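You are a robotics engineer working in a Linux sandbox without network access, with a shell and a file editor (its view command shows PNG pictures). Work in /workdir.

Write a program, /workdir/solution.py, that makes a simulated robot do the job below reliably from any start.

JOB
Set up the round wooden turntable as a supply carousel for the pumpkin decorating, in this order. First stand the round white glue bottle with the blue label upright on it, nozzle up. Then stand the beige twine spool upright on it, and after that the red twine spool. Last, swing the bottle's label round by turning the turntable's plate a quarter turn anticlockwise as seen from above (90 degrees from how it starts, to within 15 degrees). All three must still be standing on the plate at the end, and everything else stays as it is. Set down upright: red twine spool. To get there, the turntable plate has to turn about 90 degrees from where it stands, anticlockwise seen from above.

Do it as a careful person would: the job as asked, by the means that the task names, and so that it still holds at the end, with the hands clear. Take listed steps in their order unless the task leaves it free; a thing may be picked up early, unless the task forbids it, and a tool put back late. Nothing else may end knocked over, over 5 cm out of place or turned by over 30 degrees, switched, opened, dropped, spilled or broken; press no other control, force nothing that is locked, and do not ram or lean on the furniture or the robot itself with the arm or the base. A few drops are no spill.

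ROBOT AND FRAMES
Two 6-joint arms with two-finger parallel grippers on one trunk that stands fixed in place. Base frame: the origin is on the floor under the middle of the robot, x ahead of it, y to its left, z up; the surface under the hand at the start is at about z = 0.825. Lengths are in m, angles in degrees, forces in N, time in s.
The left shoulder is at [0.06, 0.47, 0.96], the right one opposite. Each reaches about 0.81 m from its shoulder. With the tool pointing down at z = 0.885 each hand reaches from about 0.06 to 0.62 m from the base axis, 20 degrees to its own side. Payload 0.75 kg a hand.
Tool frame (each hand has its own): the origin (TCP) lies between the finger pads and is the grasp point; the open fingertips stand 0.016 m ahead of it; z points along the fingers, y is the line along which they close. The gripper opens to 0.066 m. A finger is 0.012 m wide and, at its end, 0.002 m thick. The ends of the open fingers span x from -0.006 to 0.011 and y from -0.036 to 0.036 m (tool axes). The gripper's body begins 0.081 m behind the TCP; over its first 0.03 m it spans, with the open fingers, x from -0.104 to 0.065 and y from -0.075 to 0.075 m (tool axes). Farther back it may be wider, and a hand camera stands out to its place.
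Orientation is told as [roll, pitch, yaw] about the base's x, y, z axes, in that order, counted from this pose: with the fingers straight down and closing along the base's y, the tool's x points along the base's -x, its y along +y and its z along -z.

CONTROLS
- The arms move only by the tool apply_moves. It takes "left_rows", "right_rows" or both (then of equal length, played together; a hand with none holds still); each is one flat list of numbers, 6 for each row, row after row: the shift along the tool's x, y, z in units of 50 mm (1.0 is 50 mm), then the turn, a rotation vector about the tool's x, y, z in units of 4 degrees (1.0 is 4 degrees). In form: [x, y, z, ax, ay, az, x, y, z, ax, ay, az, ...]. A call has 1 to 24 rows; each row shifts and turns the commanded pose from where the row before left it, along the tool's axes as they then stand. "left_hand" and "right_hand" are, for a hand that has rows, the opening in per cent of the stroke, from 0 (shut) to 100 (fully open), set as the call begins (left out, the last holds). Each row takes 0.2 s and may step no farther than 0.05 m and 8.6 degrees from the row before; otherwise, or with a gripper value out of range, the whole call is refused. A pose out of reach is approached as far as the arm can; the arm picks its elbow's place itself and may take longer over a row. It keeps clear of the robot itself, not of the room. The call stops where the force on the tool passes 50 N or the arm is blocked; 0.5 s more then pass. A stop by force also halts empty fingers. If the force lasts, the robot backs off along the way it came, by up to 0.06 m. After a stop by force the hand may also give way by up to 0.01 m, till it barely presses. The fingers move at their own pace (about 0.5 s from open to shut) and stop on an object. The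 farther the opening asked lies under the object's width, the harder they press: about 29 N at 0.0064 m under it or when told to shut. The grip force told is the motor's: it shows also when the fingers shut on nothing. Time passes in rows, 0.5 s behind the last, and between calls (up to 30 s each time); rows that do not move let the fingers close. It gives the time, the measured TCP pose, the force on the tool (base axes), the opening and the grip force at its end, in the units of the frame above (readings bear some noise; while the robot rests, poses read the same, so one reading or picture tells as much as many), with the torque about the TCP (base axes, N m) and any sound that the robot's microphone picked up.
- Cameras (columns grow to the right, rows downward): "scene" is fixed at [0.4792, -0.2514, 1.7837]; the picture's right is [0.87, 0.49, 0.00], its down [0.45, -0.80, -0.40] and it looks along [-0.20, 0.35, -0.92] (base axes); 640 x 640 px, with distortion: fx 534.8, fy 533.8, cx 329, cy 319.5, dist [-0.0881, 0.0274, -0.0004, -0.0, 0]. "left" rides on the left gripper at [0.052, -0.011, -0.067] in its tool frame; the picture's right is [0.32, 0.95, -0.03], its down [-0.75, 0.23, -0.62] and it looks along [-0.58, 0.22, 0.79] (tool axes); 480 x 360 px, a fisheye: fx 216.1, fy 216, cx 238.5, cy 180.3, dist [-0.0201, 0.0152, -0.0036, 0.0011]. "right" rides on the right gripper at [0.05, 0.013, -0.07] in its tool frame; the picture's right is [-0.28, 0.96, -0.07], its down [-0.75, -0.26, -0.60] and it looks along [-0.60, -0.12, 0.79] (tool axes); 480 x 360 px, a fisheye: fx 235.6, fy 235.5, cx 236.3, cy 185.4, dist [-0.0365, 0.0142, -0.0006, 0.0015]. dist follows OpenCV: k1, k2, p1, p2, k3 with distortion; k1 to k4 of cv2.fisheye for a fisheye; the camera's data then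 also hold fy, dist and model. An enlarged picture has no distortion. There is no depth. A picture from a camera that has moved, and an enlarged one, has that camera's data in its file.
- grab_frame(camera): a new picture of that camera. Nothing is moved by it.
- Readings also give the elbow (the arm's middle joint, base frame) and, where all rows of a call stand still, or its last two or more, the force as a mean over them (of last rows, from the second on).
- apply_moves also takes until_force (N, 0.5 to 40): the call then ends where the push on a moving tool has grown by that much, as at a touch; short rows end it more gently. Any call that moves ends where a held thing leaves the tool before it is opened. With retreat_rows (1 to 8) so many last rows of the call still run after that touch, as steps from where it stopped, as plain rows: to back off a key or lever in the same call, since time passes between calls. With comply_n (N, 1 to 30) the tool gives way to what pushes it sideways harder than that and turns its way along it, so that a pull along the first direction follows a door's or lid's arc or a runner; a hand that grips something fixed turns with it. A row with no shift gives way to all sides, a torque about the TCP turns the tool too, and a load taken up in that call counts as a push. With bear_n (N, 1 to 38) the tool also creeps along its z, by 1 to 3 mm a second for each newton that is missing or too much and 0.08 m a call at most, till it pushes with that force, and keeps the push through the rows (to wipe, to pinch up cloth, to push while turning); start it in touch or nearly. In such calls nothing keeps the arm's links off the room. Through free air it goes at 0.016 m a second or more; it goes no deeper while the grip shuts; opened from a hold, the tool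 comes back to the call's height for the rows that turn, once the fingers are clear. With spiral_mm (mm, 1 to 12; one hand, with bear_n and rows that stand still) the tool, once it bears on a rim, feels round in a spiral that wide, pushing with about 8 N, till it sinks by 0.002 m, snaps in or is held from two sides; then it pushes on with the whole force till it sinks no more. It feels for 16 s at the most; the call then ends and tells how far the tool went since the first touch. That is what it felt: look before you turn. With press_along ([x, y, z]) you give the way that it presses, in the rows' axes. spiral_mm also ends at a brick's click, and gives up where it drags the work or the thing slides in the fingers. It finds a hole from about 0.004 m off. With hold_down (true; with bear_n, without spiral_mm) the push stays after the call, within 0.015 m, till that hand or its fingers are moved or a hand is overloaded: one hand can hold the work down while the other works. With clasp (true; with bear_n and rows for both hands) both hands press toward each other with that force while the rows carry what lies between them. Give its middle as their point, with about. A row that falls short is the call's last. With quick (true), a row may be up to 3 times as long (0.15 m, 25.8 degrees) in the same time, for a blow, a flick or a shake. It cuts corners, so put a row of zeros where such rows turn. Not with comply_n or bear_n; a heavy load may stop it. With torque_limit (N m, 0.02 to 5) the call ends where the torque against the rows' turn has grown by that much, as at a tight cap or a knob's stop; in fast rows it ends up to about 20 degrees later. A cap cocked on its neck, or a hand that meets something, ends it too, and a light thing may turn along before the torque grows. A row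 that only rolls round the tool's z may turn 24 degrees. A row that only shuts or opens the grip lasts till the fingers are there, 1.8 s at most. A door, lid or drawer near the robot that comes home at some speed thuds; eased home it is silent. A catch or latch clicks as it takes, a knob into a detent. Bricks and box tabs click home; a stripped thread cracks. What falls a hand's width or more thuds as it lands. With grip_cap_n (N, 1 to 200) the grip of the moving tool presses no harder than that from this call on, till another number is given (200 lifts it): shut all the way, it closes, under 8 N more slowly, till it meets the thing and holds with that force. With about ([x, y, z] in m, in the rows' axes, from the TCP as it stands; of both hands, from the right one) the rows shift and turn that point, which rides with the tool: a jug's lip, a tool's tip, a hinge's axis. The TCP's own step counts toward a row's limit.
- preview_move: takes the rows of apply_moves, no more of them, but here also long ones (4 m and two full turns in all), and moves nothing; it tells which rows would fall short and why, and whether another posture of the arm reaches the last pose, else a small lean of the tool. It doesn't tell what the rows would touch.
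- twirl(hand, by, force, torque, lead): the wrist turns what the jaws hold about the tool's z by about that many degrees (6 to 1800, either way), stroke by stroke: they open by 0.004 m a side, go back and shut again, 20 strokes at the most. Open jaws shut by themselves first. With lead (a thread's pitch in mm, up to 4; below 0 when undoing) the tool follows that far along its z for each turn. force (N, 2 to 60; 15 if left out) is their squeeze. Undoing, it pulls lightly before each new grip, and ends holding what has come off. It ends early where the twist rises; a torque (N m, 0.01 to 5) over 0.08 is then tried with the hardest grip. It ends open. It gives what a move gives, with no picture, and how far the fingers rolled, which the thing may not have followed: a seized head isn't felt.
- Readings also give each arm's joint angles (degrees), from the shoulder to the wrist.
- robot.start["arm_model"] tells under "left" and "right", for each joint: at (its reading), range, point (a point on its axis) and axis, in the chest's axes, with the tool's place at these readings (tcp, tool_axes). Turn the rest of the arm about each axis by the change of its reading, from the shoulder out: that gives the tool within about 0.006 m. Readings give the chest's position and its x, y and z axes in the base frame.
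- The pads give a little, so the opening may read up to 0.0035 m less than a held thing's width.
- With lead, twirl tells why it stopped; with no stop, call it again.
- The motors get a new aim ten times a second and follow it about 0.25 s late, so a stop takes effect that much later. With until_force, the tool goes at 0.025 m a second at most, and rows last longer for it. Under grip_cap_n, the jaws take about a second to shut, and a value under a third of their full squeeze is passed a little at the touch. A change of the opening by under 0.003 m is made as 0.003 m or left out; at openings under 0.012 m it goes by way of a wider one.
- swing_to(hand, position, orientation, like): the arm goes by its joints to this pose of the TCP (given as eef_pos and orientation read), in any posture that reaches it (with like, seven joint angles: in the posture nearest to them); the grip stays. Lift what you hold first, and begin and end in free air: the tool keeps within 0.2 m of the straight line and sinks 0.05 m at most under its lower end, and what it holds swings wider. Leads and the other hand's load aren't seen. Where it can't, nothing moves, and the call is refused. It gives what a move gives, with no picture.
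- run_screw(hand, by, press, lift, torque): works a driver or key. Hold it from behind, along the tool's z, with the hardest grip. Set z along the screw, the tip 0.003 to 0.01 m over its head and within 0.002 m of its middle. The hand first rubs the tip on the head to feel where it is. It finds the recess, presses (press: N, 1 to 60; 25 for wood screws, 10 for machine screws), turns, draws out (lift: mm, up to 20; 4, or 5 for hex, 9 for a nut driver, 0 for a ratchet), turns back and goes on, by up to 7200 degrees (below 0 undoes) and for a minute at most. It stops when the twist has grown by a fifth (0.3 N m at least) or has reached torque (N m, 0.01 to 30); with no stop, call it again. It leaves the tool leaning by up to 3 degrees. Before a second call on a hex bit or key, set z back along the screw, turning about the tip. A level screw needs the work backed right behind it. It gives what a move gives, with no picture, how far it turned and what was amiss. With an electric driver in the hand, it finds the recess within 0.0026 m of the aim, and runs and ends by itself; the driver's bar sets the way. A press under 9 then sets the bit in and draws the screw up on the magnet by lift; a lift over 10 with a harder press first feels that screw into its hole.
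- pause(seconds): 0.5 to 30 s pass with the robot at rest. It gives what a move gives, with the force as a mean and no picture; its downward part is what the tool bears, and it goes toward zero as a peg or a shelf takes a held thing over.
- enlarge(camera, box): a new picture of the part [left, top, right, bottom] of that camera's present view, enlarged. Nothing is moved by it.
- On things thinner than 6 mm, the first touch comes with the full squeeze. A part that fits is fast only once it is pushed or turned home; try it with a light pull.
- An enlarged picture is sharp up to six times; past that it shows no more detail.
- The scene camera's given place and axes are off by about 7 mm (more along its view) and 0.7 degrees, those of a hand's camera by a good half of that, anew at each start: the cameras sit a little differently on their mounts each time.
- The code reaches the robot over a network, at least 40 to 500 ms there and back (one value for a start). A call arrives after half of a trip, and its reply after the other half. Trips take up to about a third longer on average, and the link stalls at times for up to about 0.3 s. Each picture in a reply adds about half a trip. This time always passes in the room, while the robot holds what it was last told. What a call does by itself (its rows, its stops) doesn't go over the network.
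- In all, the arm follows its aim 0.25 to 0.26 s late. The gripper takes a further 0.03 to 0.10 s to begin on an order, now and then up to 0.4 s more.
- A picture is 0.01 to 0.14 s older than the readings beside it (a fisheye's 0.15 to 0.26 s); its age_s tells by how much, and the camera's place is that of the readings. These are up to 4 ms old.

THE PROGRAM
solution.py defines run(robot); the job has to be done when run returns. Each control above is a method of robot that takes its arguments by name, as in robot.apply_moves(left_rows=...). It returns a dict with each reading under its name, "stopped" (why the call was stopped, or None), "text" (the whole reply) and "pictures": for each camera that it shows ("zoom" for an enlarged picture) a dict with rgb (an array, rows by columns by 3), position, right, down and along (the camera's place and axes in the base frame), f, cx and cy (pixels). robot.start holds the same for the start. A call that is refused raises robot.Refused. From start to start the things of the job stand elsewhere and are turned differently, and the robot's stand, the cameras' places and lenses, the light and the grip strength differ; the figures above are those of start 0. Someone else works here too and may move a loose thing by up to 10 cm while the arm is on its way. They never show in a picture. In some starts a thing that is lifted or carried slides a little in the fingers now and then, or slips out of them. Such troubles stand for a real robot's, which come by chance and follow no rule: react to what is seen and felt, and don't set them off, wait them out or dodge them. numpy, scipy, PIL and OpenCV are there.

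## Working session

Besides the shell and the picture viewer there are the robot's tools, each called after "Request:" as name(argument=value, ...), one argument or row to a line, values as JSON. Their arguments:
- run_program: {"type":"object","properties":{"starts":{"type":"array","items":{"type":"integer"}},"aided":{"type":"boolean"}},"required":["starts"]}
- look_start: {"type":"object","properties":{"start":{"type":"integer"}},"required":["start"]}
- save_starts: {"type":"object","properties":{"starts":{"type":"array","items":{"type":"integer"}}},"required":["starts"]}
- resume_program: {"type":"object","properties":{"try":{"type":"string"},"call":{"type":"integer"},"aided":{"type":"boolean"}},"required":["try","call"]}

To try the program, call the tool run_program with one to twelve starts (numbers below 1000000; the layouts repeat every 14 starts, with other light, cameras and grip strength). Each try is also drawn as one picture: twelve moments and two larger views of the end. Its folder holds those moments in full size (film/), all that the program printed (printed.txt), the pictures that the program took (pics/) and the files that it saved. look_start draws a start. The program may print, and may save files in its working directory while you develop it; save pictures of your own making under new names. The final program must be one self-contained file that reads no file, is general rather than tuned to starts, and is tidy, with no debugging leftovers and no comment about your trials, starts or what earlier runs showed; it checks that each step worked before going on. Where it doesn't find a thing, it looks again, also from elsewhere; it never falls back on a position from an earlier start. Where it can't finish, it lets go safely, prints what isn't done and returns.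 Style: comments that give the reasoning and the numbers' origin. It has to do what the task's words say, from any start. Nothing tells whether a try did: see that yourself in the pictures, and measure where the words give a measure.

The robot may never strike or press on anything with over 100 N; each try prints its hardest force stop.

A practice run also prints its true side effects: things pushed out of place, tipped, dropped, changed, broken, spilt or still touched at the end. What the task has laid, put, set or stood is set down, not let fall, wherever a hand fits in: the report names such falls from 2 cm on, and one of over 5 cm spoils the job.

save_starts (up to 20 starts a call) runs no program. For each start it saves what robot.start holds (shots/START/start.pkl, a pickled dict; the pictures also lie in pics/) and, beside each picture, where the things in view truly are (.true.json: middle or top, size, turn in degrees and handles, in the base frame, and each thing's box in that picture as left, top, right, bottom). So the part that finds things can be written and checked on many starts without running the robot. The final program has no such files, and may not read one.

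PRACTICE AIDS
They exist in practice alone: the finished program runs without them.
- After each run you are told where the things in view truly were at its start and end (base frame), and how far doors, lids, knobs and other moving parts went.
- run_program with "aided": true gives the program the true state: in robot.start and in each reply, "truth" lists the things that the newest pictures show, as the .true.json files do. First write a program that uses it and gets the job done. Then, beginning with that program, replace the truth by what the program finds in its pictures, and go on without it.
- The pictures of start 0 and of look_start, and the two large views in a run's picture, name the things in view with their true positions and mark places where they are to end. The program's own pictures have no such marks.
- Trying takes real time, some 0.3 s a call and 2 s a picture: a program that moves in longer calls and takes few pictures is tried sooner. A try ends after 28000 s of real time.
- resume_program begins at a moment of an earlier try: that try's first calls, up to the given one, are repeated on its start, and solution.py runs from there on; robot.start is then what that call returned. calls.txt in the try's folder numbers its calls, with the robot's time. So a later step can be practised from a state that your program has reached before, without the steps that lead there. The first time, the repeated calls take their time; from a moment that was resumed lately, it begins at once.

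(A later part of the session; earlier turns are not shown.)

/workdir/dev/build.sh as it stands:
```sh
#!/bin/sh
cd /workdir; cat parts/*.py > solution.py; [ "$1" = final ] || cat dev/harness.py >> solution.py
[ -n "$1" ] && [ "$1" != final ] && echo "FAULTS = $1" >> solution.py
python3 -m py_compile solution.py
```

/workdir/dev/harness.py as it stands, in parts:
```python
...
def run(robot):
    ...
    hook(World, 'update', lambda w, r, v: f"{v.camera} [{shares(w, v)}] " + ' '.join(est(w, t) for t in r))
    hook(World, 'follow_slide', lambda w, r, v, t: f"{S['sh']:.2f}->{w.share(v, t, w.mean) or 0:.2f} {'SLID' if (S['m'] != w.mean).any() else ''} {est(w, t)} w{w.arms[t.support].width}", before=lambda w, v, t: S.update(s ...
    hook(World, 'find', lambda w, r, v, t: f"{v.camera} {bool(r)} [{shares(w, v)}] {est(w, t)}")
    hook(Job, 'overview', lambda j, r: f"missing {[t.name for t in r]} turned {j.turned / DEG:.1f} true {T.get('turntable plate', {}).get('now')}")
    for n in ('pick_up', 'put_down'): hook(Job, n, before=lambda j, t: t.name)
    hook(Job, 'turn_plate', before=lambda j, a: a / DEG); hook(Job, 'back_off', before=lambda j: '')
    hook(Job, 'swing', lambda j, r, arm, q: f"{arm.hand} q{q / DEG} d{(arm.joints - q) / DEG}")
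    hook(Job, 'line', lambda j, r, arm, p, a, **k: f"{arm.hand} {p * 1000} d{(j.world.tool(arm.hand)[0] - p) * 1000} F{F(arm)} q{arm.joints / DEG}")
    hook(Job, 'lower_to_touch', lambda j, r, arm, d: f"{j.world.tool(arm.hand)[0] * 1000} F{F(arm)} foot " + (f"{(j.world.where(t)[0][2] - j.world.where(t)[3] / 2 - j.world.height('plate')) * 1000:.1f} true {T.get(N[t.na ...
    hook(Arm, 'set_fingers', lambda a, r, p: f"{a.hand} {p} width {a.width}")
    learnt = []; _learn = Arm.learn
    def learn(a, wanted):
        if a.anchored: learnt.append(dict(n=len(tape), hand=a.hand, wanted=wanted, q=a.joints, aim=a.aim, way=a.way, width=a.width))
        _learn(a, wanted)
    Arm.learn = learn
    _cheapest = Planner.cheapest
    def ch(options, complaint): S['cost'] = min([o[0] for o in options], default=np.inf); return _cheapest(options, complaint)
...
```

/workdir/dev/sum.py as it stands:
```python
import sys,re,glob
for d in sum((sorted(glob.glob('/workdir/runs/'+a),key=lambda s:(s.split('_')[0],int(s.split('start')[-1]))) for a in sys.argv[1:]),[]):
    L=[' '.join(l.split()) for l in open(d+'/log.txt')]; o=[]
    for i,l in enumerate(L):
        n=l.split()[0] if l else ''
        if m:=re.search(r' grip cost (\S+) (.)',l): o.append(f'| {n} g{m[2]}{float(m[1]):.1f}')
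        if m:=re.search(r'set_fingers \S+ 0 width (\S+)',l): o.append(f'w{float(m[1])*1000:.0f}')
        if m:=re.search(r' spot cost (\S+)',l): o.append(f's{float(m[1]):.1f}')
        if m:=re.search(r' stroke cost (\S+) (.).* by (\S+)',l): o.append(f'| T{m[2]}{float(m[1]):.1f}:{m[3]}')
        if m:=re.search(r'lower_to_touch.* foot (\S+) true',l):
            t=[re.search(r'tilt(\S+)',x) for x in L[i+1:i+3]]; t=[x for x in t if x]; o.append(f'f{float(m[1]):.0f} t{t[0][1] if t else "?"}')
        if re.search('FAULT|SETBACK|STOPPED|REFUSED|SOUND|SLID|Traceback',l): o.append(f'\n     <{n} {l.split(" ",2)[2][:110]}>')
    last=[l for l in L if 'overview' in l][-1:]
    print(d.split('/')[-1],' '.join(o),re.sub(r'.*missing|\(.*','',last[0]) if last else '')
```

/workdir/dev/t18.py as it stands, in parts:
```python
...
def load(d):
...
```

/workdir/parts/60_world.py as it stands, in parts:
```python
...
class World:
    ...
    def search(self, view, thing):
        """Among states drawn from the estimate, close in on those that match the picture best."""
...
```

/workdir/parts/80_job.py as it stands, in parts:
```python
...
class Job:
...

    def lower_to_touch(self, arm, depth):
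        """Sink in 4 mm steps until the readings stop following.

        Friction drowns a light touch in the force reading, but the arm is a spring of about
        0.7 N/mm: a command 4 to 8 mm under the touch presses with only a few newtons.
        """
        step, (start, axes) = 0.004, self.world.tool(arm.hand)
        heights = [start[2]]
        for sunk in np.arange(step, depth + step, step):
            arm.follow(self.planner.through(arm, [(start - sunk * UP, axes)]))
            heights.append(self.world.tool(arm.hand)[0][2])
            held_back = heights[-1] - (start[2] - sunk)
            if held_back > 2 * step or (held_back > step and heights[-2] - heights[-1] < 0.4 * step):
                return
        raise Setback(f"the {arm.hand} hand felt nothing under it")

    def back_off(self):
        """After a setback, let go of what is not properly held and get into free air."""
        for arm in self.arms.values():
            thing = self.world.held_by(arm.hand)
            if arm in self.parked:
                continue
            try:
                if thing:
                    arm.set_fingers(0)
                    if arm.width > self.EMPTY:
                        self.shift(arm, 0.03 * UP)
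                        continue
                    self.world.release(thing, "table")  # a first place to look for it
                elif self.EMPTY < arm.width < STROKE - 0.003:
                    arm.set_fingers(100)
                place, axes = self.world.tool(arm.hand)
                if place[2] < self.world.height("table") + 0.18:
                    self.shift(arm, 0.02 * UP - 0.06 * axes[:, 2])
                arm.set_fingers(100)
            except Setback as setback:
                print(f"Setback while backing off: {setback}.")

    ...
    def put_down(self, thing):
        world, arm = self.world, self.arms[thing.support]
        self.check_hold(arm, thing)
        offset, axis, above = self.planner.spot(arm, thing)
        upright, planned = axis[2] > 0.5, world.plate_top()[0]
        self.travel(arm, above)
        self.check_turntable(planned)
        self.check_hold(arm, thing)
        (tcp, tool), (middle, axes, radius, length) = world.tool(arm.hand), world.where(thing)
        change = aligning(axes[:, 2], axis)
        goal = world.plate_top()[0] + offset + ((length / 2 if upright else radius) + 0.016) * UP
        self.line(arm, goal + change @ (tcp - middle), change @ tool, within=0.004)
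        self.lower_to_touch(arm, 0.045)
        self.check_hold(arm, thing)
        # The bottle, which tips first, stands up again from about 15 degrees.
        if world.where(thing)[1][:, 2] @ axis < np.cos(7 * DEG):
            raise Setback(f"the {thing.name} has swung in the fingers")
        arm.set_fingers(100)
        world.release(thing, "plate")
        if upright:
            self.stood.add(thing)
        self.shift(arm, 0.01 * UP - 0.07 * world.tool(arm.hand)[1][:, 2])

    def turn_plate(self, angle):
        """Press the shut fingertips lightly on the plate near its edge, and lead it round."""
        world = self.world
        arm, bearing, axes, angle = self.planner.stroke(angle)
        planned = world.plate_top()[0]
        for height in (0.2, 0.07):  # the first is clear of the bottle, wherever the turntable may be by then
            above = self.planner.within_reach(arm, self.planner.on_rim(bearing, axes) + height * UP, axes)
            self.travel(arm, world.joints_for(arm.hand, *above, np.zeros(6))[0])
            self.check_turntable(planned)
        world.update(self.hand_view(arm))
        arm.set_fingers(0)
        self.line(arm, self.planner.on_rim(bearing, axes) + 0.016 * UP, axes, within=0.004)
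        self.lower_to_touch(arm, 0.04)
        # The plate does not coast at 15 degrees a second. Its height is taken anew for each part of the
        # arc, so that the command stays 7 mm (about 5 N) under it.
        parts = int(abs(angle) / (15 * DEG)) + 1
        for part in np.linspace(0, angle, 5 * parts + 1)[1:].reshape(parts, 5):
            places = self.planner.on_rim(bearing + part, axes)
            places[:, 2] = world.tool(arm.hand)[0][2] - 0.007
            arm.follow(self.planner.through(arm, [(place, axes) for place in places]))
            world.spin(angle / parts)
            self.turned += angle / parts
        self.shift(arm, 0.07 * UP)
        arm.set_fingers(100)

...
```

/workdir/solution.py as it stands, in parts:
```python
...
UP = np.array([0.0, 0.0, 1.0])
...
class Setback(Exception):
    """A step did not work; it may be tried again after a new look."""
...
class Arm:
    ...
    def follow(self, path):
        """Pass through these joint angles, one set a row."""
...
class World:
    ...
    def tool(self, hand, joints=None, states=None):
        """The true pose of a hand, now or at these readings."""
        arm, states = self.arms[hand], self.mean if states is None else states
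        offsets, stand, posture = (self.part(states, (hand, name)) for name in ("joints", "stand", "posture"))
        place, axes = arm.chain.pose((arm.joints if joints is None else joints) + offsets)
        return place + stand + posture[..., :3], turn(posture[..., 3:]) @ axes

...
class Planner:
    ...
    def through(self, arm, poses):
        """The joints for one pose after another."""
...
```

Request:
run_program(
  starts=[40,42,43,44,45,47,51],
  aided=true,
)

```text
start 40: the program ran to its end; ended at 197 s after 127 calls; force stops 0; side effects: none; picture: runs/023_start40/film.png
truly, at the start (base frame, m): craft glue bottle middle [0.474, 0.209, 0.859], turned -91.0 degrees; turntable top [0.394, -0.016, 0.879], turned -2.0 degrees; jute twine spool middle [0.375, -0.222, 0.884], turned 103.0 degrees; red twine spool middle [0.639, 0.202, 0.884], turned 97.0 degrees; turntable plate middle [0.394, -0.016, 0.869], turned to 0.0 degrees (shut 0.0, open 360.0); glue tip cap middle [0.551, 0.208, 0.859], turned -91.0 degrees; green senecio sprig middle [0.552, 0.317, 0.844], turned -119.0 degrees; houseleek rosette middle [0.566, -0.257, 0.854], turned -142.0 degrees; green senecio sprig middle [0.623, 0.353, 0.847], turned -91.0 degrees; watch chain sprig middle [0.629, 0.37, 0.854], turned -91.0 degrees; green senecio sprig middle [0.655, 0.34, 0.845], turned -91.0 degrees
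truly, at the end (base frame, m): craft glue bottle middle [0.395, 0.078, 0.96], turned -46.0 degrees; turntable top [0.395, -0.016, 0.879], turned 89.0 degrees; jute twine spool middle [0.474, -0.056, 0.929], turned -179.0 degrees; red twine spool middle [0.318, -0.066, 0.929], turned 160.0 degrees; turntable plate middle [0.395, -0.016, 0.869], turned to 91.5 degrees (shut 0.0, open 360.0); purple aeonium rosette middle [0.583, 0.698, 0.864], turned -91.0 degrees; watch chain sprig middle [0.571, 0.46, 0.841], turned -144.0 degrees; bronze graptosedum sprig middle [0.659, 0.591, 0.858], turned -91.0 degrees
truly, parts that move: turntable plate turns from 0 (shut) to 360 (open) degrees: 0 at the start, -2 to 91.5 on the way, 91.5 at the end
Done: all three stand on the plate, which is turned by 92 degrees.

start 42: the program ran to its end; ended at 215 s after 129 calls; force stops 0; side effects: none; picture: runs/023_start42/film.png
truly, at the start (base frame, m): craft glue bottle middle [0.457, 0.268, 0.849], turned -89.0 degrees; turntable top [0.359, 0.067, 0.868], turned 19.0 degrees; jute twine spool middle [0.331, -0.136, 0.872], turned -45.0 degrees; red twine spool middle [0.644, 0.245, 0.872], turned 83.0 degrees; turntable plate middle [0.359, 0.067, 0.858], turned to 0.0 degrees (shut 0.0, open 360.0); glue tip cap middle [0.532, 0.27, 0.849], turned -89.0 degrees; houseleek rosette middle [0.544, -0.114, 0.845], turned -95.0 degrees; green senecio sprig middle [0.509, 0.426, 0.835], turned -85.0 degrees; green senecio sprig middle [0.598, 0.416, 0.838], turned -89.0 degrees; watch chain sprig middle [0.604, 0.433, 0.845], turned -88.0 degrees; green senecio sprig middle [0.647, 0.346, 0.835], turned -74.0 degrees; green senecio sprig middle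 [0.63, 0.404, 0.836], turned -89.0 degrees; green senecio sprig middle [0.65, 0.449, 0.842], turned -89.0 degrees; green senecio sprig middle [0.664, 0.412, 0.837], turned -89.0 degrees; watch chain sprig middle [0.519, 0.548, 0.832], turned -120.0 degrees; watch chain sprig middle [0.633, 0.494, 0.835], turned -88.0 degrees
truly, at the end (base frame, m): craft glue bottle middle [0.353, 0.155, 0.948], turned -47.0 degrees; turntable top [0.359, 0.067, 0.868], turned 110.0 degrees; jute twine spool middle [0.438, 0.026, 0.915], turned 50.0 degrees; red twine spool middle [0.285, 0.014, 0.915], turned 147.0 degrees; turntable plate middle [0.359, 0.067, 0.858], turned to 91.4 degrees (shut 0.0, open 360.0); watch chain sprig middle [0.519, 0.548, 0.832], turned -120.0 degrees; green senecio sprig middle [0.509, 0.426, 0.835], turned -85.0 degrees; glue tip cap middle [0.353, 0.155, 1.024], turned -47.0 degrees; watch chain sprig middle [0.604, 0.433, 0.845], turned -88.0 degrees; green senecio sprig middle [0.598, 0.416, 0.838], turned -89.0 degrees; watch chain sprig middle [0.633, 0.494, 0.835], turned -88.0 degrees; pink sedum tip middle [0.635, 0.512, 0.84], turned -89.0 degrees
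truly, parts that move: turntable plate turns from 0 (shut) to 360 (open) degrees: 0 at the start, -6.6 to 91.4 on the way, 91.4 at the end
Done: all three stand on the plate, which is turned by 92 degrees.

start 43: the program ran to its end; ended at 248 s after 126 calls; force stops 0; side effects: none; picture: runs/023_start43/film.png
truly, at the start (base frame, m): craft glue bottle middle [0.449, 0.307, 0.842], turned -90.0 degrees; turntable top [0.401, 0.093, 0.861], turned -69.0 degrees; jute twine spool middle [0.373, -0.143, 0.867], turned -32.0 degrees; red twine spool middle [0.647, 0.286, 0.867], turned 46.0 degrees; turntable plate middle [0.401, 0.093, 0.851], turned to 0.0 degrees (shut 0.0, open 360.0); houseleek rosette middle [0.546, -0.14, 0.837], turned -70.0 degrees; glue tip cap middle [0.523, 0.307, 0.842], turned -90.0 degrees; green aeonium rosette middle [0.647, -0.106, 0.841], turned -45.0 degrees
truly, at the end (base frame, m): craft glue bottle middle [0.401, 0.189, 0.94], turned -38.0 degrees; turntable top [0.401, 0.093, 0.861], turned 19.0 degrees; jute twine spool middle [0.473, 0.046, 0.911], turned 73.0 degrees; red twine spool middle [0.323, 0.047, 0.911], turned 113.0 degrees; turntable plate middle [0.401, 0.093, 0.851], turned to 88.4 degrees (shut 0.0, open 360.0); watch chain sprig middle [0.527, 0.571, 0.825], turned -79.0 degrees; glue tip cap middle [0.401, 0.189, 1.015], turned -38.0 degrees; green senecio sprig middle [0.544, 0.414, 0.828], turned -113.0 degrees; purple aeonium rosette middle [0.544, 0.787, 0.847], turned -90.0 degrees; watch chain sprig middle [0.596, 0.467, 0.837], turned -89.0 degrees; green senecio sprig middle [0.59, 0.45, 0.83], turned -90.0 degrees; bronze graptosedum sprig middle [0.62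, 0.684, 0.841], turned -90.0 degrees; watch chain sprig middle [0.626, 0.527, 0.828], turned -89.0 degrees; pink sedum tip middle [0.628, 0.545, 0.833], turned -90.0 degrees; finger jade sprig middle [0.636, 0.607, 0.829], turned -89.0 degrees
truly, parts that move: turntable plate turns from 0 (shut) to 360 (open) degrees: 0 at the start, -3.3 to 88.9 on the way, 88.4 at the end
Done: all three stand on the plate, which is turned by 89 degrees.

start 44: the program ran to its end; ended at 234 s after 130 calls; force stops 0; side effects: none; picture: runs/023_start44/film.png
truly, at the start (base frame, m): craft glue bottle middle [0.532, 0.131, 0.829], turned -95.0 degrees; turntable top [0.455, -0.071, 0.844], turned 167.0 degrees; jute twine spool middle [0.402, -0.248, 0.854], turned -45.0 degrees; red twine spool middle [0.667, 0.157, 0.854], turned 102.0 degrees; turntable plate middle [0.455, -0.071, 0.835], turned to -0.0 degrees (shut 0.0, open 360.0); glue tip cap middle [0.606, 0.125, 0.829], turned -95.0 degrees; green senecio sprig middle [0.613, 0.276, 0.816], turned -61.0 degrees; green senecio sprig middle [0.685, 0.259, 0.818], turned -95.0 degrees; watch chain sprig middle [0.693, 0.275, 0.826], turned -95.0 degrees
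truly, at the end (base frame, m): craft glue bottle middle [0.462, 0.013, 0.922], turned -49.0 degrees; turntable top [0.455, -0.071, 0.844], turned -104.0 degrees; jute twine spool middle [0.39, -0.111, 0.892], turned 54.0 degrees; red twine spool middle [0.517, -0.125, 0.892], turned -179.0 degrees; turntable plate middle [0.455, -0.071, 0.835], turned to 88.5 degrees (shut 0.0, open 360.0)
truly, parts that move: turntable plate turns from 0 (shut) to 360 (open) degrees: -0 at the start, -4.7 to 88.6 on the way, 88.5 at the end
Done: all three stand on the plate, which is turned by 89 degrees.

start 45: the program ran to its end; ended at 194 s after 127 calls; force stops 0; side effects: none; picture: runs/023_start45/film.png
truly, at the start (base frame, m): craft glue bottle middle [0.472, 0.311, 0.822], turned -87.0 degrees; turntable top [0.374, 0.095, 0.839], turned -108.0 degrees; jute twine spool middle [0.457, -0.144, 0.847], turned 94.0 degrees; red twine spool middle [0.631, 0.273, 0.847], turned 40.0 degrees; turntable plate middle [0.374, 0.095, 0.83], turned to -0.0 degrees (shut 0.0, open 360.0); houseleek rosette middle [0.565, -0.139, 0.818], turned -81.0 degrees; glue tip cap middle [0.546, 0.315, 0.822], turned -87.0 degrees; green senecio sprig middle [0.542, 0.412, 0.809], turned -74.0 degrees; green aeonium rosette middle [0.699, -0.096, 0.821], turned -114.0 degrees; green senecio sprig middle [0.605, 0.459, 0.811], turned -87.0 degrees; green senecio sprig middle [0.655, 0.391, 0.809], turned -86.0 degrees; watch chain sprig middle [0.611, 0.475, 0.818], turned -87.0 degrees; green senecio sprig middle [0.637, 0.448, 0.809], turned -87.0 degrees; watch chain sprig middle [0.532, 0.559, 0.805], turned -124.0 degrees
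truly, at the end (base frame, m): craft glue bottle middle [0.372, 0.177, 0.917], turned -38.0 degrees; turntable top [0.374, 0.095, 0.839], turned -18.0 degrees; jute twine spool middle [0.448, 0.053, 0.887], turned -155.0 degrees; red twine spool middle [0.303, 0.052, 0.887], turned 97.0 degrees; turntable plate middle [0.374, 0.095, 0.83], turned to 89.8 degrees (shut 0.0, open 360.0); watch chain sprig middle [0.532, 0.559, 0.805], turned -124.0 degrees; glue tip cap middle [0.372, 0.177, 0.991], turned -38.0 degrees; green senecio sprig middle [0.542, 0.412, 0.809], turned -74.0 degrees; purple aeonium rosette middle [0.545, 0.789, 0.827], turned -87.0 degrees
truly, parts that move: turntable plate turns from 0 (shut) to 360 (open) degrees: -0 at the start, -3.3 to 90 on the way, 89.8 at the end
Done: all three stand on the plate, which is turned by 90 degrees.

start 47: the program ran to its end; ended at 302 s after 152 calls; force stops 0; side effects: none; picture: runs/023_start47/film.png
truly, at the start (base frame, m): craft glue bottle middle [0.49, 0.243, 0.84], turned -87.0 degrees; turntable top [0.421, 0.036, 0.86], turned 100.0 degrees; jute twine spool middle [0.384, -0.188, 0.864], turned 79.0 degrees; red twine spool middle [0.616, 0.272, 0.864], turned -95.0 degrees; turntable plate middle [0.421, 0.036, 0.85], turned to -0.0 degrees (shut 0.0, open 360.0); glue tip cap middle [0.564, 0.247, 0.84], turned -87.0 degrees; green senecio sprig middle [0.554, 0.344, 0.827], turned -58.0 degrees; houseleek rosette middle [0.582, -0.185, 0.836], turned -64.0 degrees; green senecio sprig middle [0.624, 0.392, 0.829], turned -87.0 degrees; watch chain sprig middle [0.63, 0.41, 0.836], turned -87.0 degrees; green aeonium rosette middle [0.656, -0.241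, 0.839], turned -45.0 degrees; green senecio sprig middle [0.657, 0.382, 0.827], turned -87.0 degrees; green senecio sprig middle [0.692, 0.301, 0.827], turned -77.0 degrees; watch chain sprig middle [0.552, 0.504, 0.824], turned -94.0 degrees; green senecio sprig middle [0.69, 0.391, 0.829], turned -87.0 degrees; green senecio sprig middle [0.675, 0.427, 0.833], turned -87.0 degrees
truly, at the end (base frame, m): craft glue bottle middle [0.422, 0.117, 0.939], turned -50.0 degrees; turntable top [0.421, 0.036, 0.86], turned -170.0 degrees; jute twine spool middle [0.5, -0.008, 0.907], turned -177.0 degrees; red twine spool middle [0.348, -0.011, 0.907], turned -25.0 degrees; turntable plate middle [0.421, 0.036, 0.85], turned to 90.3 degrees (shut 0.0, open 360.0); watch chain sprig middle [0.552, 0.504, 0.824], turned -94.0 degrees; purple aeonium rosette middle [0.564, 0.726, 0.845], turned -87.0 degrees; bronze graptosedum sprig middle [0.644, 0.627, 0.84], turned -87.0 degrees
truly, parts that move: turntable plate turns from 0 (shut) to 360 (open) degrees: -0 at the start, -2.3 to 90.3 on the way, 90.3 at the end
Done: all three stand on the plate, which is turned by 90 degrees.

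start 51: the program ran to its end; ended at 226 s after 149 calls; force stops 0; side effects: none; picture: runs/023_start51/film.png
truly, at the start (base frame, m): craft glue bottle middle [0.488, 0.255, 0.768], turned -94.0 degrees; turntable top [0.353, 0.099, 0.785], turned -90.0 degrees; jute twine spool middle [0.324, -0.126, 0.791], turned -34.0 degrees; red twine spool middle [0.702, 0.202, 0.791], turned -2.0 degrees; turntable plate middle [0.353, 0.099, 0.776], turned to -0.0 degrees (shut 0.0, open 360.0); houseleek rosette middle [0.5, -0.102, 0.764], turned -92.0 degrees; glue tip cap middle [0.555, 0.251, 0.768], turned -94.0 degrees; green senecio sprig middle [0.574, 0.347, 0.755], turned -107.0 degrees; green aeonium rosette middle [0.566, -0.21, 0.767], turned -136.0 degrees; green senecio sprig middle [0.625, 0.374, 0.758], turned -94.0 degrees
truly, at the end (base frame, m): craft glue bottle middle [0.349, 0.182, 0.856], turned -46.0 degrees; turntable top [0.353, 0.099, 0.785], turned 0.0 degrees; jute twine spool middle [0.421, 0.061, 0.829], turned 61.0 degrees; red twine spool middle [0.285, 0.057, 0.829], turned 71.0 degrees; turntable plate middle [0.353, 0.099, 0.776], turned to 90.2 degrees (shut 0.0, open 360.0); glue tip cap middle [0.349, 0.182, 0.924], turned -46.0 degrees
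truly, parts that move: turntable plate turns from 0 (shut) to 360 (open) degrees: -0 at the start, -2.7 to 91.5 on the way, 90.2 at the end
Done: all three stand on the plate, which is turned by 90 degrees.
```

```bash
cd /workdir && python3 dev/sum.py '022*' '023*' | cut -c1-200
```

```text
022_start39 | 8 gl0.9 w40 s0.4 f0 t0.3/0 | 42 gr0.1 w43 s0.0 f-0 t0.5/0 | 74 gl1.1 w42 s0.4 f2 t0.9/0 | Tl1.6:46 w0 | Tr0.0:49 w0  [] turned 90.1 true 90.0 
023_start40 | 8 gl1.1 w45 s0.1 f5 t0.6/4 | 41 gr0.4 w46 
     <54 follow_slide 0.21->0.92 SLID bei:re[0.2 3.9 0.3] tilt1.6/1 in[ 16.9 0. 34.9 0.4 -162.1] w0.0465> s0.0 
     <58 follow_slide 0.61->0.99 SLID bei:re[-2.4 4.6 1.3] tilt2.2/1 in[ 17.9 0.2 40.6 0.4 -164.5] w0.0465> f3 t1.1/1 | 73 gl0.4 w49 s0.0 f1 t0.6/0 | Tr0.0:91 w0  [] turned 91.5 true 91.5 
023_start42 | 8 gl0.3 w46 s0.0 f4 t0.2/2 | 41 gr0.1 w42 s0.0 f1 t0.8/1 | 73 gl0.1 w42 s0.0 f2 t0.6/0 | Tr0.1:96 w0  [] turned 91.6 true 91.4 
023_start43 | 8 gl0.9 w46 s0.0 f2 t0.5/0 | 41 gr0.2 w48 s0.0 f1 t0.7/0 | 73 gl0.4 w48 s0.0 f-0 t0.4/0 | Tr0.1:92 w0  [] turned 88.5 true 88.4 
023_start44 | 8 gl1.8 w45 s0.7 f1 t0.6/2 | 44 gr0.1 w44 s0.0 f3 t1.1/1 | 76 gl1.3 w44 s0.6 f1 t0.2/1 | Tl0.3:93 w0  [] turned 88.7 true 88.5 
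023_start45 | 8 gl0.7 w44 s0.3 f0 t0.4/1 | 42 gr0.1 w45 s0.0 f-0 t0.5/0 | 74 gl0.1 w45 s0.0 f-1 t0.9/0 | Tr0.2:92 w0  [] turned 89.8 true 89.8 
023_start47 | 8 gl1.4 w43 s0.1 f1 t0.5/2 | 44 gr0.1 w41 s0.0 f1 t0.3/1 | 78 gl0.1 w42 s0.0 f1 t1.6/0 | Tr0.0:92 w0 | Tr0.0:58 w0  [] turned 90.4 true 90.3
023_start51 | 8 gl0.4 w42 s0.1 f-0 t0.3/1 | 42 gr0.1 w41 s0.0 f1 t0.7/0 | 74 gl2.1 w41 s0.3 f1 t0.5/0 | Tl1.6:46 w0 | Tr0.0:50 w0  [] turned 90.3 true 90.2 
```

```bash
cd /workdir && awk '/turn_plate/{f=1} f' runs/023_start47/log.txt | tr -s ' ' | cut -c1-170 | grep -v update | head -30; python3 - <<'E'
import pickle,numpy as np
st,tape=pickle.load(open('/workdir/runs/023_start47/tape.pkl','rb'))
for i,(n,k,r) in enumerate(tape):
    if 115<=i<=149 and n=='apply_moves': print(i+1,len(k['right_rows'])//6,r['right_eef_pos'],r['right_ft_force'])
E
```

```text
109 206.4 turn_plate 92.15041
109 206.4 stroke cost 0.02 right bearing 160 z[ 9.4 17.2 -53.8] by 92 
110 215.0 swing right q[68.5 36.3 35.8 -2. 80.4 3.6] d[-0.1 1.8 -3.6 -0. 1.9 -0.1] 
112 219.2 swing right q[68.5 37.9 56.6 -2. 64. 4.3] d[-0.1 -0.1 -0.1 0. 0.5 -0. ] 
116 225.8 set_fingers right 0 width 0.0 
117 227.6 line right [291.1 90.3 895.5] d[0.9 1.1 0.9] F[2.9 4.2 6.3] q[68.7 40.6 62. -2.3 56. 5.5] 
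119 230.0 lower_to_touch [294.6 90.2 892.8] F[10.6 26.2 -0.6] foot 
127 246.4 line right [385.4 -92.8 947.2] d[-0.5 -2. 4.5] F[ 0.3 -1.1 -9.3] q[ 47.4 15. 93.8 6.4 49.2 -19.3] 
128 248.4 set_fingers right 100 width 0.0658 
129 253.2 swing right q[-26.7 -22.4 104.9 0.6 95.9 -4.6] d[ 0.3 0. -0. 0.1 -0.2 -0. ] 
130 253.2 find scene True [1.00 0.79 -0.03 0.00] glu:pe[1.2 8.4 2.3] (3.1s)
130 253.2 find scene True [1.00 0.79 0.70 0.00] bei:pe[0.1 7.8 2.1] 
130 253.2 find scene True [1.00 0.79 0.70 1.00] red:pe[-0.1 7.5 2.2] 
130 253.2 overview missing [] turned 31.8 true 31.7 (5.3s)
130 253.2 turn_plate 58.206444
130 253.2 stroke cost 0.01 right bearing 230 z[ 13.3 14.4 -53.8] by 58 
131 264.8 swing right q[57.6 10.3 75.4 -3.3 72.7 7.8] d[-0.3 -0. 0.2 0.2 0.7 -0.5] 
133 268.8 swing right q[57.7 13.7 95.9 -4.3 48.9 9.9] d[ 0.2 0.5 -0.5 0.2 0.5 -0.2] 
137 275.3 set_fingers right 0 width 0.0 
138 277.1 line right [330.6 -65.4 896. ] d[ 2. -1.6 1.1] F[1.4 3. 7.5] q[ 57.2 17.9 100.5 -4.6 40.6 10.2] 
144 284.3 lower_to_touch [334.3 -65.8 877.5] F[ 0.2 3.7 11.4] foot 
149 294.5 line right [469.2 -87.2 948.4] d[ 2.6 0. -0. ] F[-0.1 0.3 -9.3] q[41.8 27.2 75.5 3.2 54.3 -9.9] 
150 296.5 set_fingers right 100 width 0.0658 
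151 301.1 swing right q[-26.8 -22.1 104.6 0.5 95.7 -5.1] d[ 0.4 0.2 -0.2 -0. -0.2 -0.2] 
152 301.1 overview missing [] turned 90.4 true 90.3 
116 3 [0.2876, 0.0873, 0.9491] [-0.6, -2.0, 4.0]
117 4 [0.2863, 0.0925, 0.8979] [2.9, 4.2, 6.3]
118 1 [0.2854, 0.091, 0.8903] [-6.5, -19.2, 0.2]
119 1 [0.2889, 0.0912, 0.8936] [10.6, 26.2, -0.6]
120 5 [0.2804, 0.059, 0.8907] [8.4, 23.0, -2.2]
121 5 [0.2809, 0.026, 0.8868] [7.9, 18.8, -4.3]
122 5 [0.2869, -0.0062, 0.8837] [8.4, 18.7, -2.4]
123 5 [0.302, -0.0354, 0.8807] [9.4, 16.2, -2.9]
124 5 [0.323, -0.0597, 0.8793] [9.3, 15.8, -1.4]
125 5 [0.3521, -0.0782, 0.8792] [-11.3, -13.3, 6.3]
126 5 [0.3826, -0.0928, 0.8792] [-9.5, -7.8, 6.0]
127 6 [0.3824, -0.0949, 0.9535] [0.3, -1.1, -9.3]
128 3 [0.3822, -0.0951, 0.9536] [1.7, 2.2, -8.0]
129 19 [0.2799, -0.5765, 1.0999] [12.2, -5.2, 6.3]
131 22 [0.3292, -0.0698, 1.0795] [-9.5, -14.4, -7.0]
133 7 [0.3271, -0.0639, 0.9497] [2.7, 2.3, 6.5]
137 3 [0.3269, -0.0639, 0.9483] [2.1, 2.7, 7.2]
138 4 [0.3313, -0.0684, 0.8986] [1.4, 3.0, 7.5]
139 1 [0.3318, -0.0692, 0.8942] [-1.2, 1.2, 5.2]
140 1 [0.3306, -0.068, 0.8909] [2.7, 2.2, 6.0]
141 1 [0.3323, -0.0688, 0.8862] [1.0, 3.1, 6.9]
142 1 [0.3303, -0.0673, 0.8824] [2.8, 2.0, 7.3]
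143 1 [0.3318, -0.0679, 0.879] [2.0, 2.9, 6.8]
144 1 [0.3329, -0.0672, 0.879] [0.2, 3.7, 11.4]
145 5 [0.3651, -0.0847, 0.8791] [-9.6, -9.2, 7.2]
146 5 [0.3994, -0.0948, 0.8793] [-11.1, -10.7, 5.2]
147 5 [0.4335, -0.0964, 0.8795] [-10.8, -10.9, 4.2]
148 5 [0.469, -0.0895, 0.8794] [-14.4, -10.0, 3.9]
149 6 [0.4723, -0.0897, 0.9497] [-0.1, 0.3, -9.3]
150 3 [0.4725, -0.09, 0.9501] [3.8, 4.4, -4.7]
```

```bash
cd /workdir && cat > dev/t23.py <<'E'
import pickle,glob,re,numpy as np
np.set_printoptions(precision=1,suppress=True,linewidth=200)
R=[]
for d in sorted(glob.glob('/workdir/runs/0[12]*')):
    try: L=[' '.join(l.split()) for l in open(d+'/log.txt')]; st,tape=pickle.load(open(d+'/tape.pkl','rb'))
    except Exception: continue
    for i,l in enumerate(L):
        if ' lower_to_touch [' in l and ' line ' in L[i-1]:
            a,b=int(L[i-1].split()[0]),int(l.split()[0]); h=L[i-1].split()[3]
            z=np.array([tape[k-1][2][h+'_eef_pos'][2] for k in range(a,b+1)])*1000
            F=np.array([tape[k-1][2][h+'_ft_force'] for k in range(a,b+1)])
            nxt=tape[b][2][h+'_eef_pos'][2]*1000
            m=re.search(r'foot (\S+) true \[(\S+),.*\] \[\S+ \S+ (\S+)\]',l)
            R.append((d.split('/')[-1],b,h,z-z[0]+4*np.arange(len(z)),F,nxt-z[-1],tape[b][0],m and (float(m[1]),round((float(m[2])-float(m[3]))*1000))))
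pickle.dump(R,open('/tmp/t23.pkl','wb'))
print(len(R)); free=np.concatenate([r[3][1:-2] for r in R]); print('free held_back pct',np.percentile(free,[0,1,10,50,90,99,100]))
print('est foot',np.percentile([r[7][0] for r in R if r[7]],[0,5,50,95,100]),'true',np.percentile([r[7][1] for r in R if r[7]],[0,5,50,95,100]))
for r in R:
    shake=np.abs(np.diff(r[4][:,:2],axis=0)).max()
    if shake>18 or (r[7] and r[7][1]>1) or abs(r[5])>1.5: print(r[0],r[1],r[2][0],r[3],'shake %.0f'%shake,'next %.1f'%r[5],r[6][:5],r[7])
E
python3 dev/t23.py
```

```text
250
free held_back pct [-4.6 -2.7 -1.5 -0.4  0.7  1.7  4. ]
est foot [-25.8  -4.4   0.8   5.4  29.8] true [-9. -1.  0.  0.  0.]
010_start1 122 r [0.  3.9 2.4 4.7] shake 24 next 0.0 apply None
012_start18 118 r [ 0.  -0.2  0.1  0.4  2.   6. ] shake 20 next 0.2 apply None
014_start25 34 l [ 0.  -0.8 -0.7  0.   4.1  8. ] shake 20 next 0.0 pause (1.3, 0)
014_start29 71 r [ 0.  -0.8  0.2 -0.1 -0.1 -0.5  0.   2.7  5.8] shake 21 next -0.3 pause (-9.9, -4)
016_start27 154 l [ 0.   0.1 -0.5  1.5  4.1  8. ] shake 27 next 0.7 apply None
017_start30 156 l [ 0.  -3.9 -2.4  0.8  4.2  8.2] shake 51 next 0.0 pause (-22.5, -9)
017_start32 203 r [ 0.  -0.1 -1.  -0.5  3.6  7.5] shake 26 next 0.2 apply None
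017_start33 32 l [ 0.  -0.1 -0.9 -2.2  1.1  5. ] shake 19 next 0.0 pause (1.0, 0)
017_start33 228 r [ 0.  -2.1  0.2  4.2] shake 30 next -3.3 apply None
019_start35 215 r [ 0.  -1.2  0.7 -0.7  2.5  6.6] shake 23 next 0.1 apply None
023_start42 118 r [ 0.  -1.5 -0.6 -1.1 -0.7  2.6  6.6] shake 43 next 0.1 apply None
023_start44 98 l [ 0.  -1.4  0.7  0.6  4.4] shake 34 next 0.0 pause (0.9, 0)
023_start45 116 r [ 0.  -1.3  0.2  1.1  3.5  7.4] shake 19 next -0.1 apply None
023_start47 119 r [ 0.  -3.6  3.7] shake 45 next -2.9 apply None
```

```bash
cd /workdir && python3 - <<'E'
p='parts/80_job.py'; s=open(p).read()
old=s[s.index('    def lower_to_touch('):s.index('    def back_off(')]
new='''    def lower_to_touch(self, arm, depth=0.045):
        """Sink in 4 mm steps until the readings stay 6 mm behind, which is more than the arm ever shakes.

        Friction drowns a light touch in the force reading, but the arm is a spring of about
        0.7 N/mm, so it then presses with only 4 to 7 N.
        """
        step, (start, axes) = 0.004, self.world.tool(arm.hand)
        for sunk in np.arange(step, depth + step, step):
            arm.follow(self.planner.through(arm, [(start - sunk * UP, axes)]))
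            if self.world.tool(arm.hand)[0][2] > start[2] - sunk + 0.006:
                return
        raise Setback(f"the {arm.hand} hand felt nothing under it")

'''
s=s.replace(old,new).replace('self.lower_to_touch(arm, 0.045)','self.lower_to_touch(arm)').replace('self.lower_to_touch(arm, 0.04)','self.lower_to_touch(arm)')
open(p,'w').write(s)
p='dev/harness.py'; s=open(p).read()
s=s.replace("lambda j, r, arm, d: f\"{j.world.tool","lambda j, r, arm, d=0: f\"{j.world.tool"); open(p,'w').write(s)
E
dev/build.sh final; awk 'length>120{print FILENAME":"FNR": "length}' parts/*.py; awk 'length>110' solution.py | wc -l; python3 -m pyflakes solution.py 2>&1 | head; python3 - <<'E'
import ast,re
s=open('/workdir/solution.py').read(); t=ast.parse(s)
names=[n.name for n in ast.walk(t) if isinstance(n,(ast.FunctionDef,ast.ClassDef))]
print([n for n in names if len(re.findall(r'\b'+n+r'\b',s))<2])
for f in ast.walk(t):
    if isinstance(f,ast.FunctionDef):
        st={n.id for n in ast.walk(f) if isinstance(n,ast.Name) and isinstance(n.ctx,ast.Store)}|{a.arg for a in f.args.args}
        ld={n.id for n in ast.walk(f) if isinstance(n,ast.Name) and isinstance(n.ctx,ast.Load)}
        if st-ld-{'_'}: print(f.name,st-ld-{'_'})
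at={n.attr for n in ast.walk(t) if isinstance(n,ast.Attribute) and isinstance(n.ctx,ast.Store)}-{n.attr for n in ast.walk(t) if isinstance(n,ast.Attribute) and isinstance(n.ctx,ast.Load)}
print(at)
print([m.start() for m in re.finditer(r'[^\n]\n\n?# ------',s)], len(s.splitlines()))
E
```

```text
parts/40_shapes.py:138: 121
parts/60_world.py:65: 126
parts/60_world.py:290: 124
parts/60_world.py:408: 121
parts/60_world.py:442: 125
parts/70_plan.py:45: 128
parts/70_plan.py:54: 126
parts/70_plan.py:168: 126
parts/80_job.py:143: 127
29
python3.13: No module named pyflakes
['run']
core {'self'}
set()
[] 1551
```

```bash
cd /workdir && awk 'length>110{print substr(FILENAME,7,2)":"FNR": "$0}' parts/*.py
```

```text
40:79:             borders = [(arc, share, np.cross(UP, arc), facing * UP) for share, facing in ((low, -1), (high, 1))]
40:131:     enter, leave = np.maximum(nearest - half, np.minimum(*ends)), np.minimum(nearest + half, np.maximum(*ends))
40:138:     bottle = [(0.85, 0), (1, 0.025), (1, 0.755), (0.85, 0.8), (0.58, 0.825), (0.58, 0.905), (0.25, 0.905), (0.17, 1.035)]
40:139:     label = [(0.11, 0.169, -60, 60), (0.436, 0.673, -60, 60), (0.58, 0.645, 77, 160), (0.58, 0.645, -160, -77)]
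50:45:         white = np.median(unclipped[(blue >= least) & (warmth < 1.2 * np.median(warmth[blue > 0.9 * top]))], axis=0)
50:77:         return cv2.remap(self.maps[name] if name else self.image, pixels.astype(np.float32), None, cv2.INTER_LINEAR)
60:27:             tool = Rotation.from_euler("xyz", start[hand + "_orientation"], degrees=True).as_matrix() @ TOOL_DOWN
60:65:         self.assume((thing, "pose"), [*(middle - tcp) @ tool * [1, 0, 1], 0, pitch, heading_of(axes[:, 0] @ about(1, pitch))],
60:130:         return place[..., :3] + (self.height(thing.support, states) + rise)[..., None] * UP, axes, radius, length
60:141:         offsets, stand, posture = (self.part(self.mean, (hand, name)) for name in ("joints", "stand", "posture"))
60:142:         return self.arms[hand].chain.solve(place - stand - posture[:3], turn(-posture[3:]) @ axes, near, offsets)
60:190:                 view.cover(posed(balls, -eye @ camera, camera.T) + [0, 0, 0, 0.002 if arm.hand == hand else 0.008])
60:207:         mean, cov = self.adjust(self.mean, lambda states: (expected(states) - found).reshape(-1, 4) / 1.5, 30.0)
60:208:         if np.abs(expected(mean) - found).max() < 2.5 and np.abs(self.part(mean, (hand, "mount"))[:3]).max() < 0.013:
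60:290:             found.append((((points @ to_camera.T + eye) / [radius, radius, length])[good], (planes / error[:, None])[good]))
60:399:             self.assume((self.plate, "size"), [radius, self.plate.guess[0, 1]], [0.05, self.plate.guess[1, 1]])
60:408:         for support, lying, away in itertools.product(("table", "plate"), (False, True), range(1 + bool(thing.patches))):
60:442:         tries = self.random.permutation([[*place, *angles] for place, *angles in itertools.product(places, headings, rolls)])
70:45:         body = np.concatenate([posed(HAND_BALLS, place, axes), arm_balls(arm.chain, joints)[..., len(HAND_BALLS):, :]], axis=-2)
70:54:         return np.vstack([finger_balls(opening), posed(thing.balls(radius, length), *(in_hand or self.world.in_hand(thing)))])
70:60:         cost = 2 * tight(spare, 15 * DEG) + tight(np.abs(joints[:, 4]), 25 * DEG) + joints ** 2 @ [0, 0, 0, 0.3, 0, 0.1]
70:63:             body, tips = self.gaps(arm, joints[able], ends, spin=np.broadcast_to(spin, able.shape)[able], **scene)
70:114:         for arm, tilt, height in itertools.product(self.arms, np.arange(10, 151, 5) * DEG, (-0.07, 0, 0.07, 0.14)):
70:156:         option = standing if standing[0] < np.inf else self.spots(arm, thing, self.world.in_hand(thing), lying=True)
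70:168:             bearing, tilt, roll = grid(np.arange(0, 360, 10) * DEG, np.array([8, 20, 35]) * DEG, np.array([0, -45, 45]) * DEG)
80:77:             path = self.planner.through(arm, between(self.world.tool(arm.hand), (place, axes), 0.015, 4 * DEG))
80:143:         pixels = self.world.project(whole, np.vstack([middle + max(radius, 0.1) * corners for middle, _, radius, _ in places]))
80:196:         self.stood -= {thing for thing in world.things if thing in missing or thing.support != "plate" or thing.lying}
80:246:             return self.planner.within_reach(arm, middle_now + change @ (tcp - middle + back * way_out), change @ tool)
```

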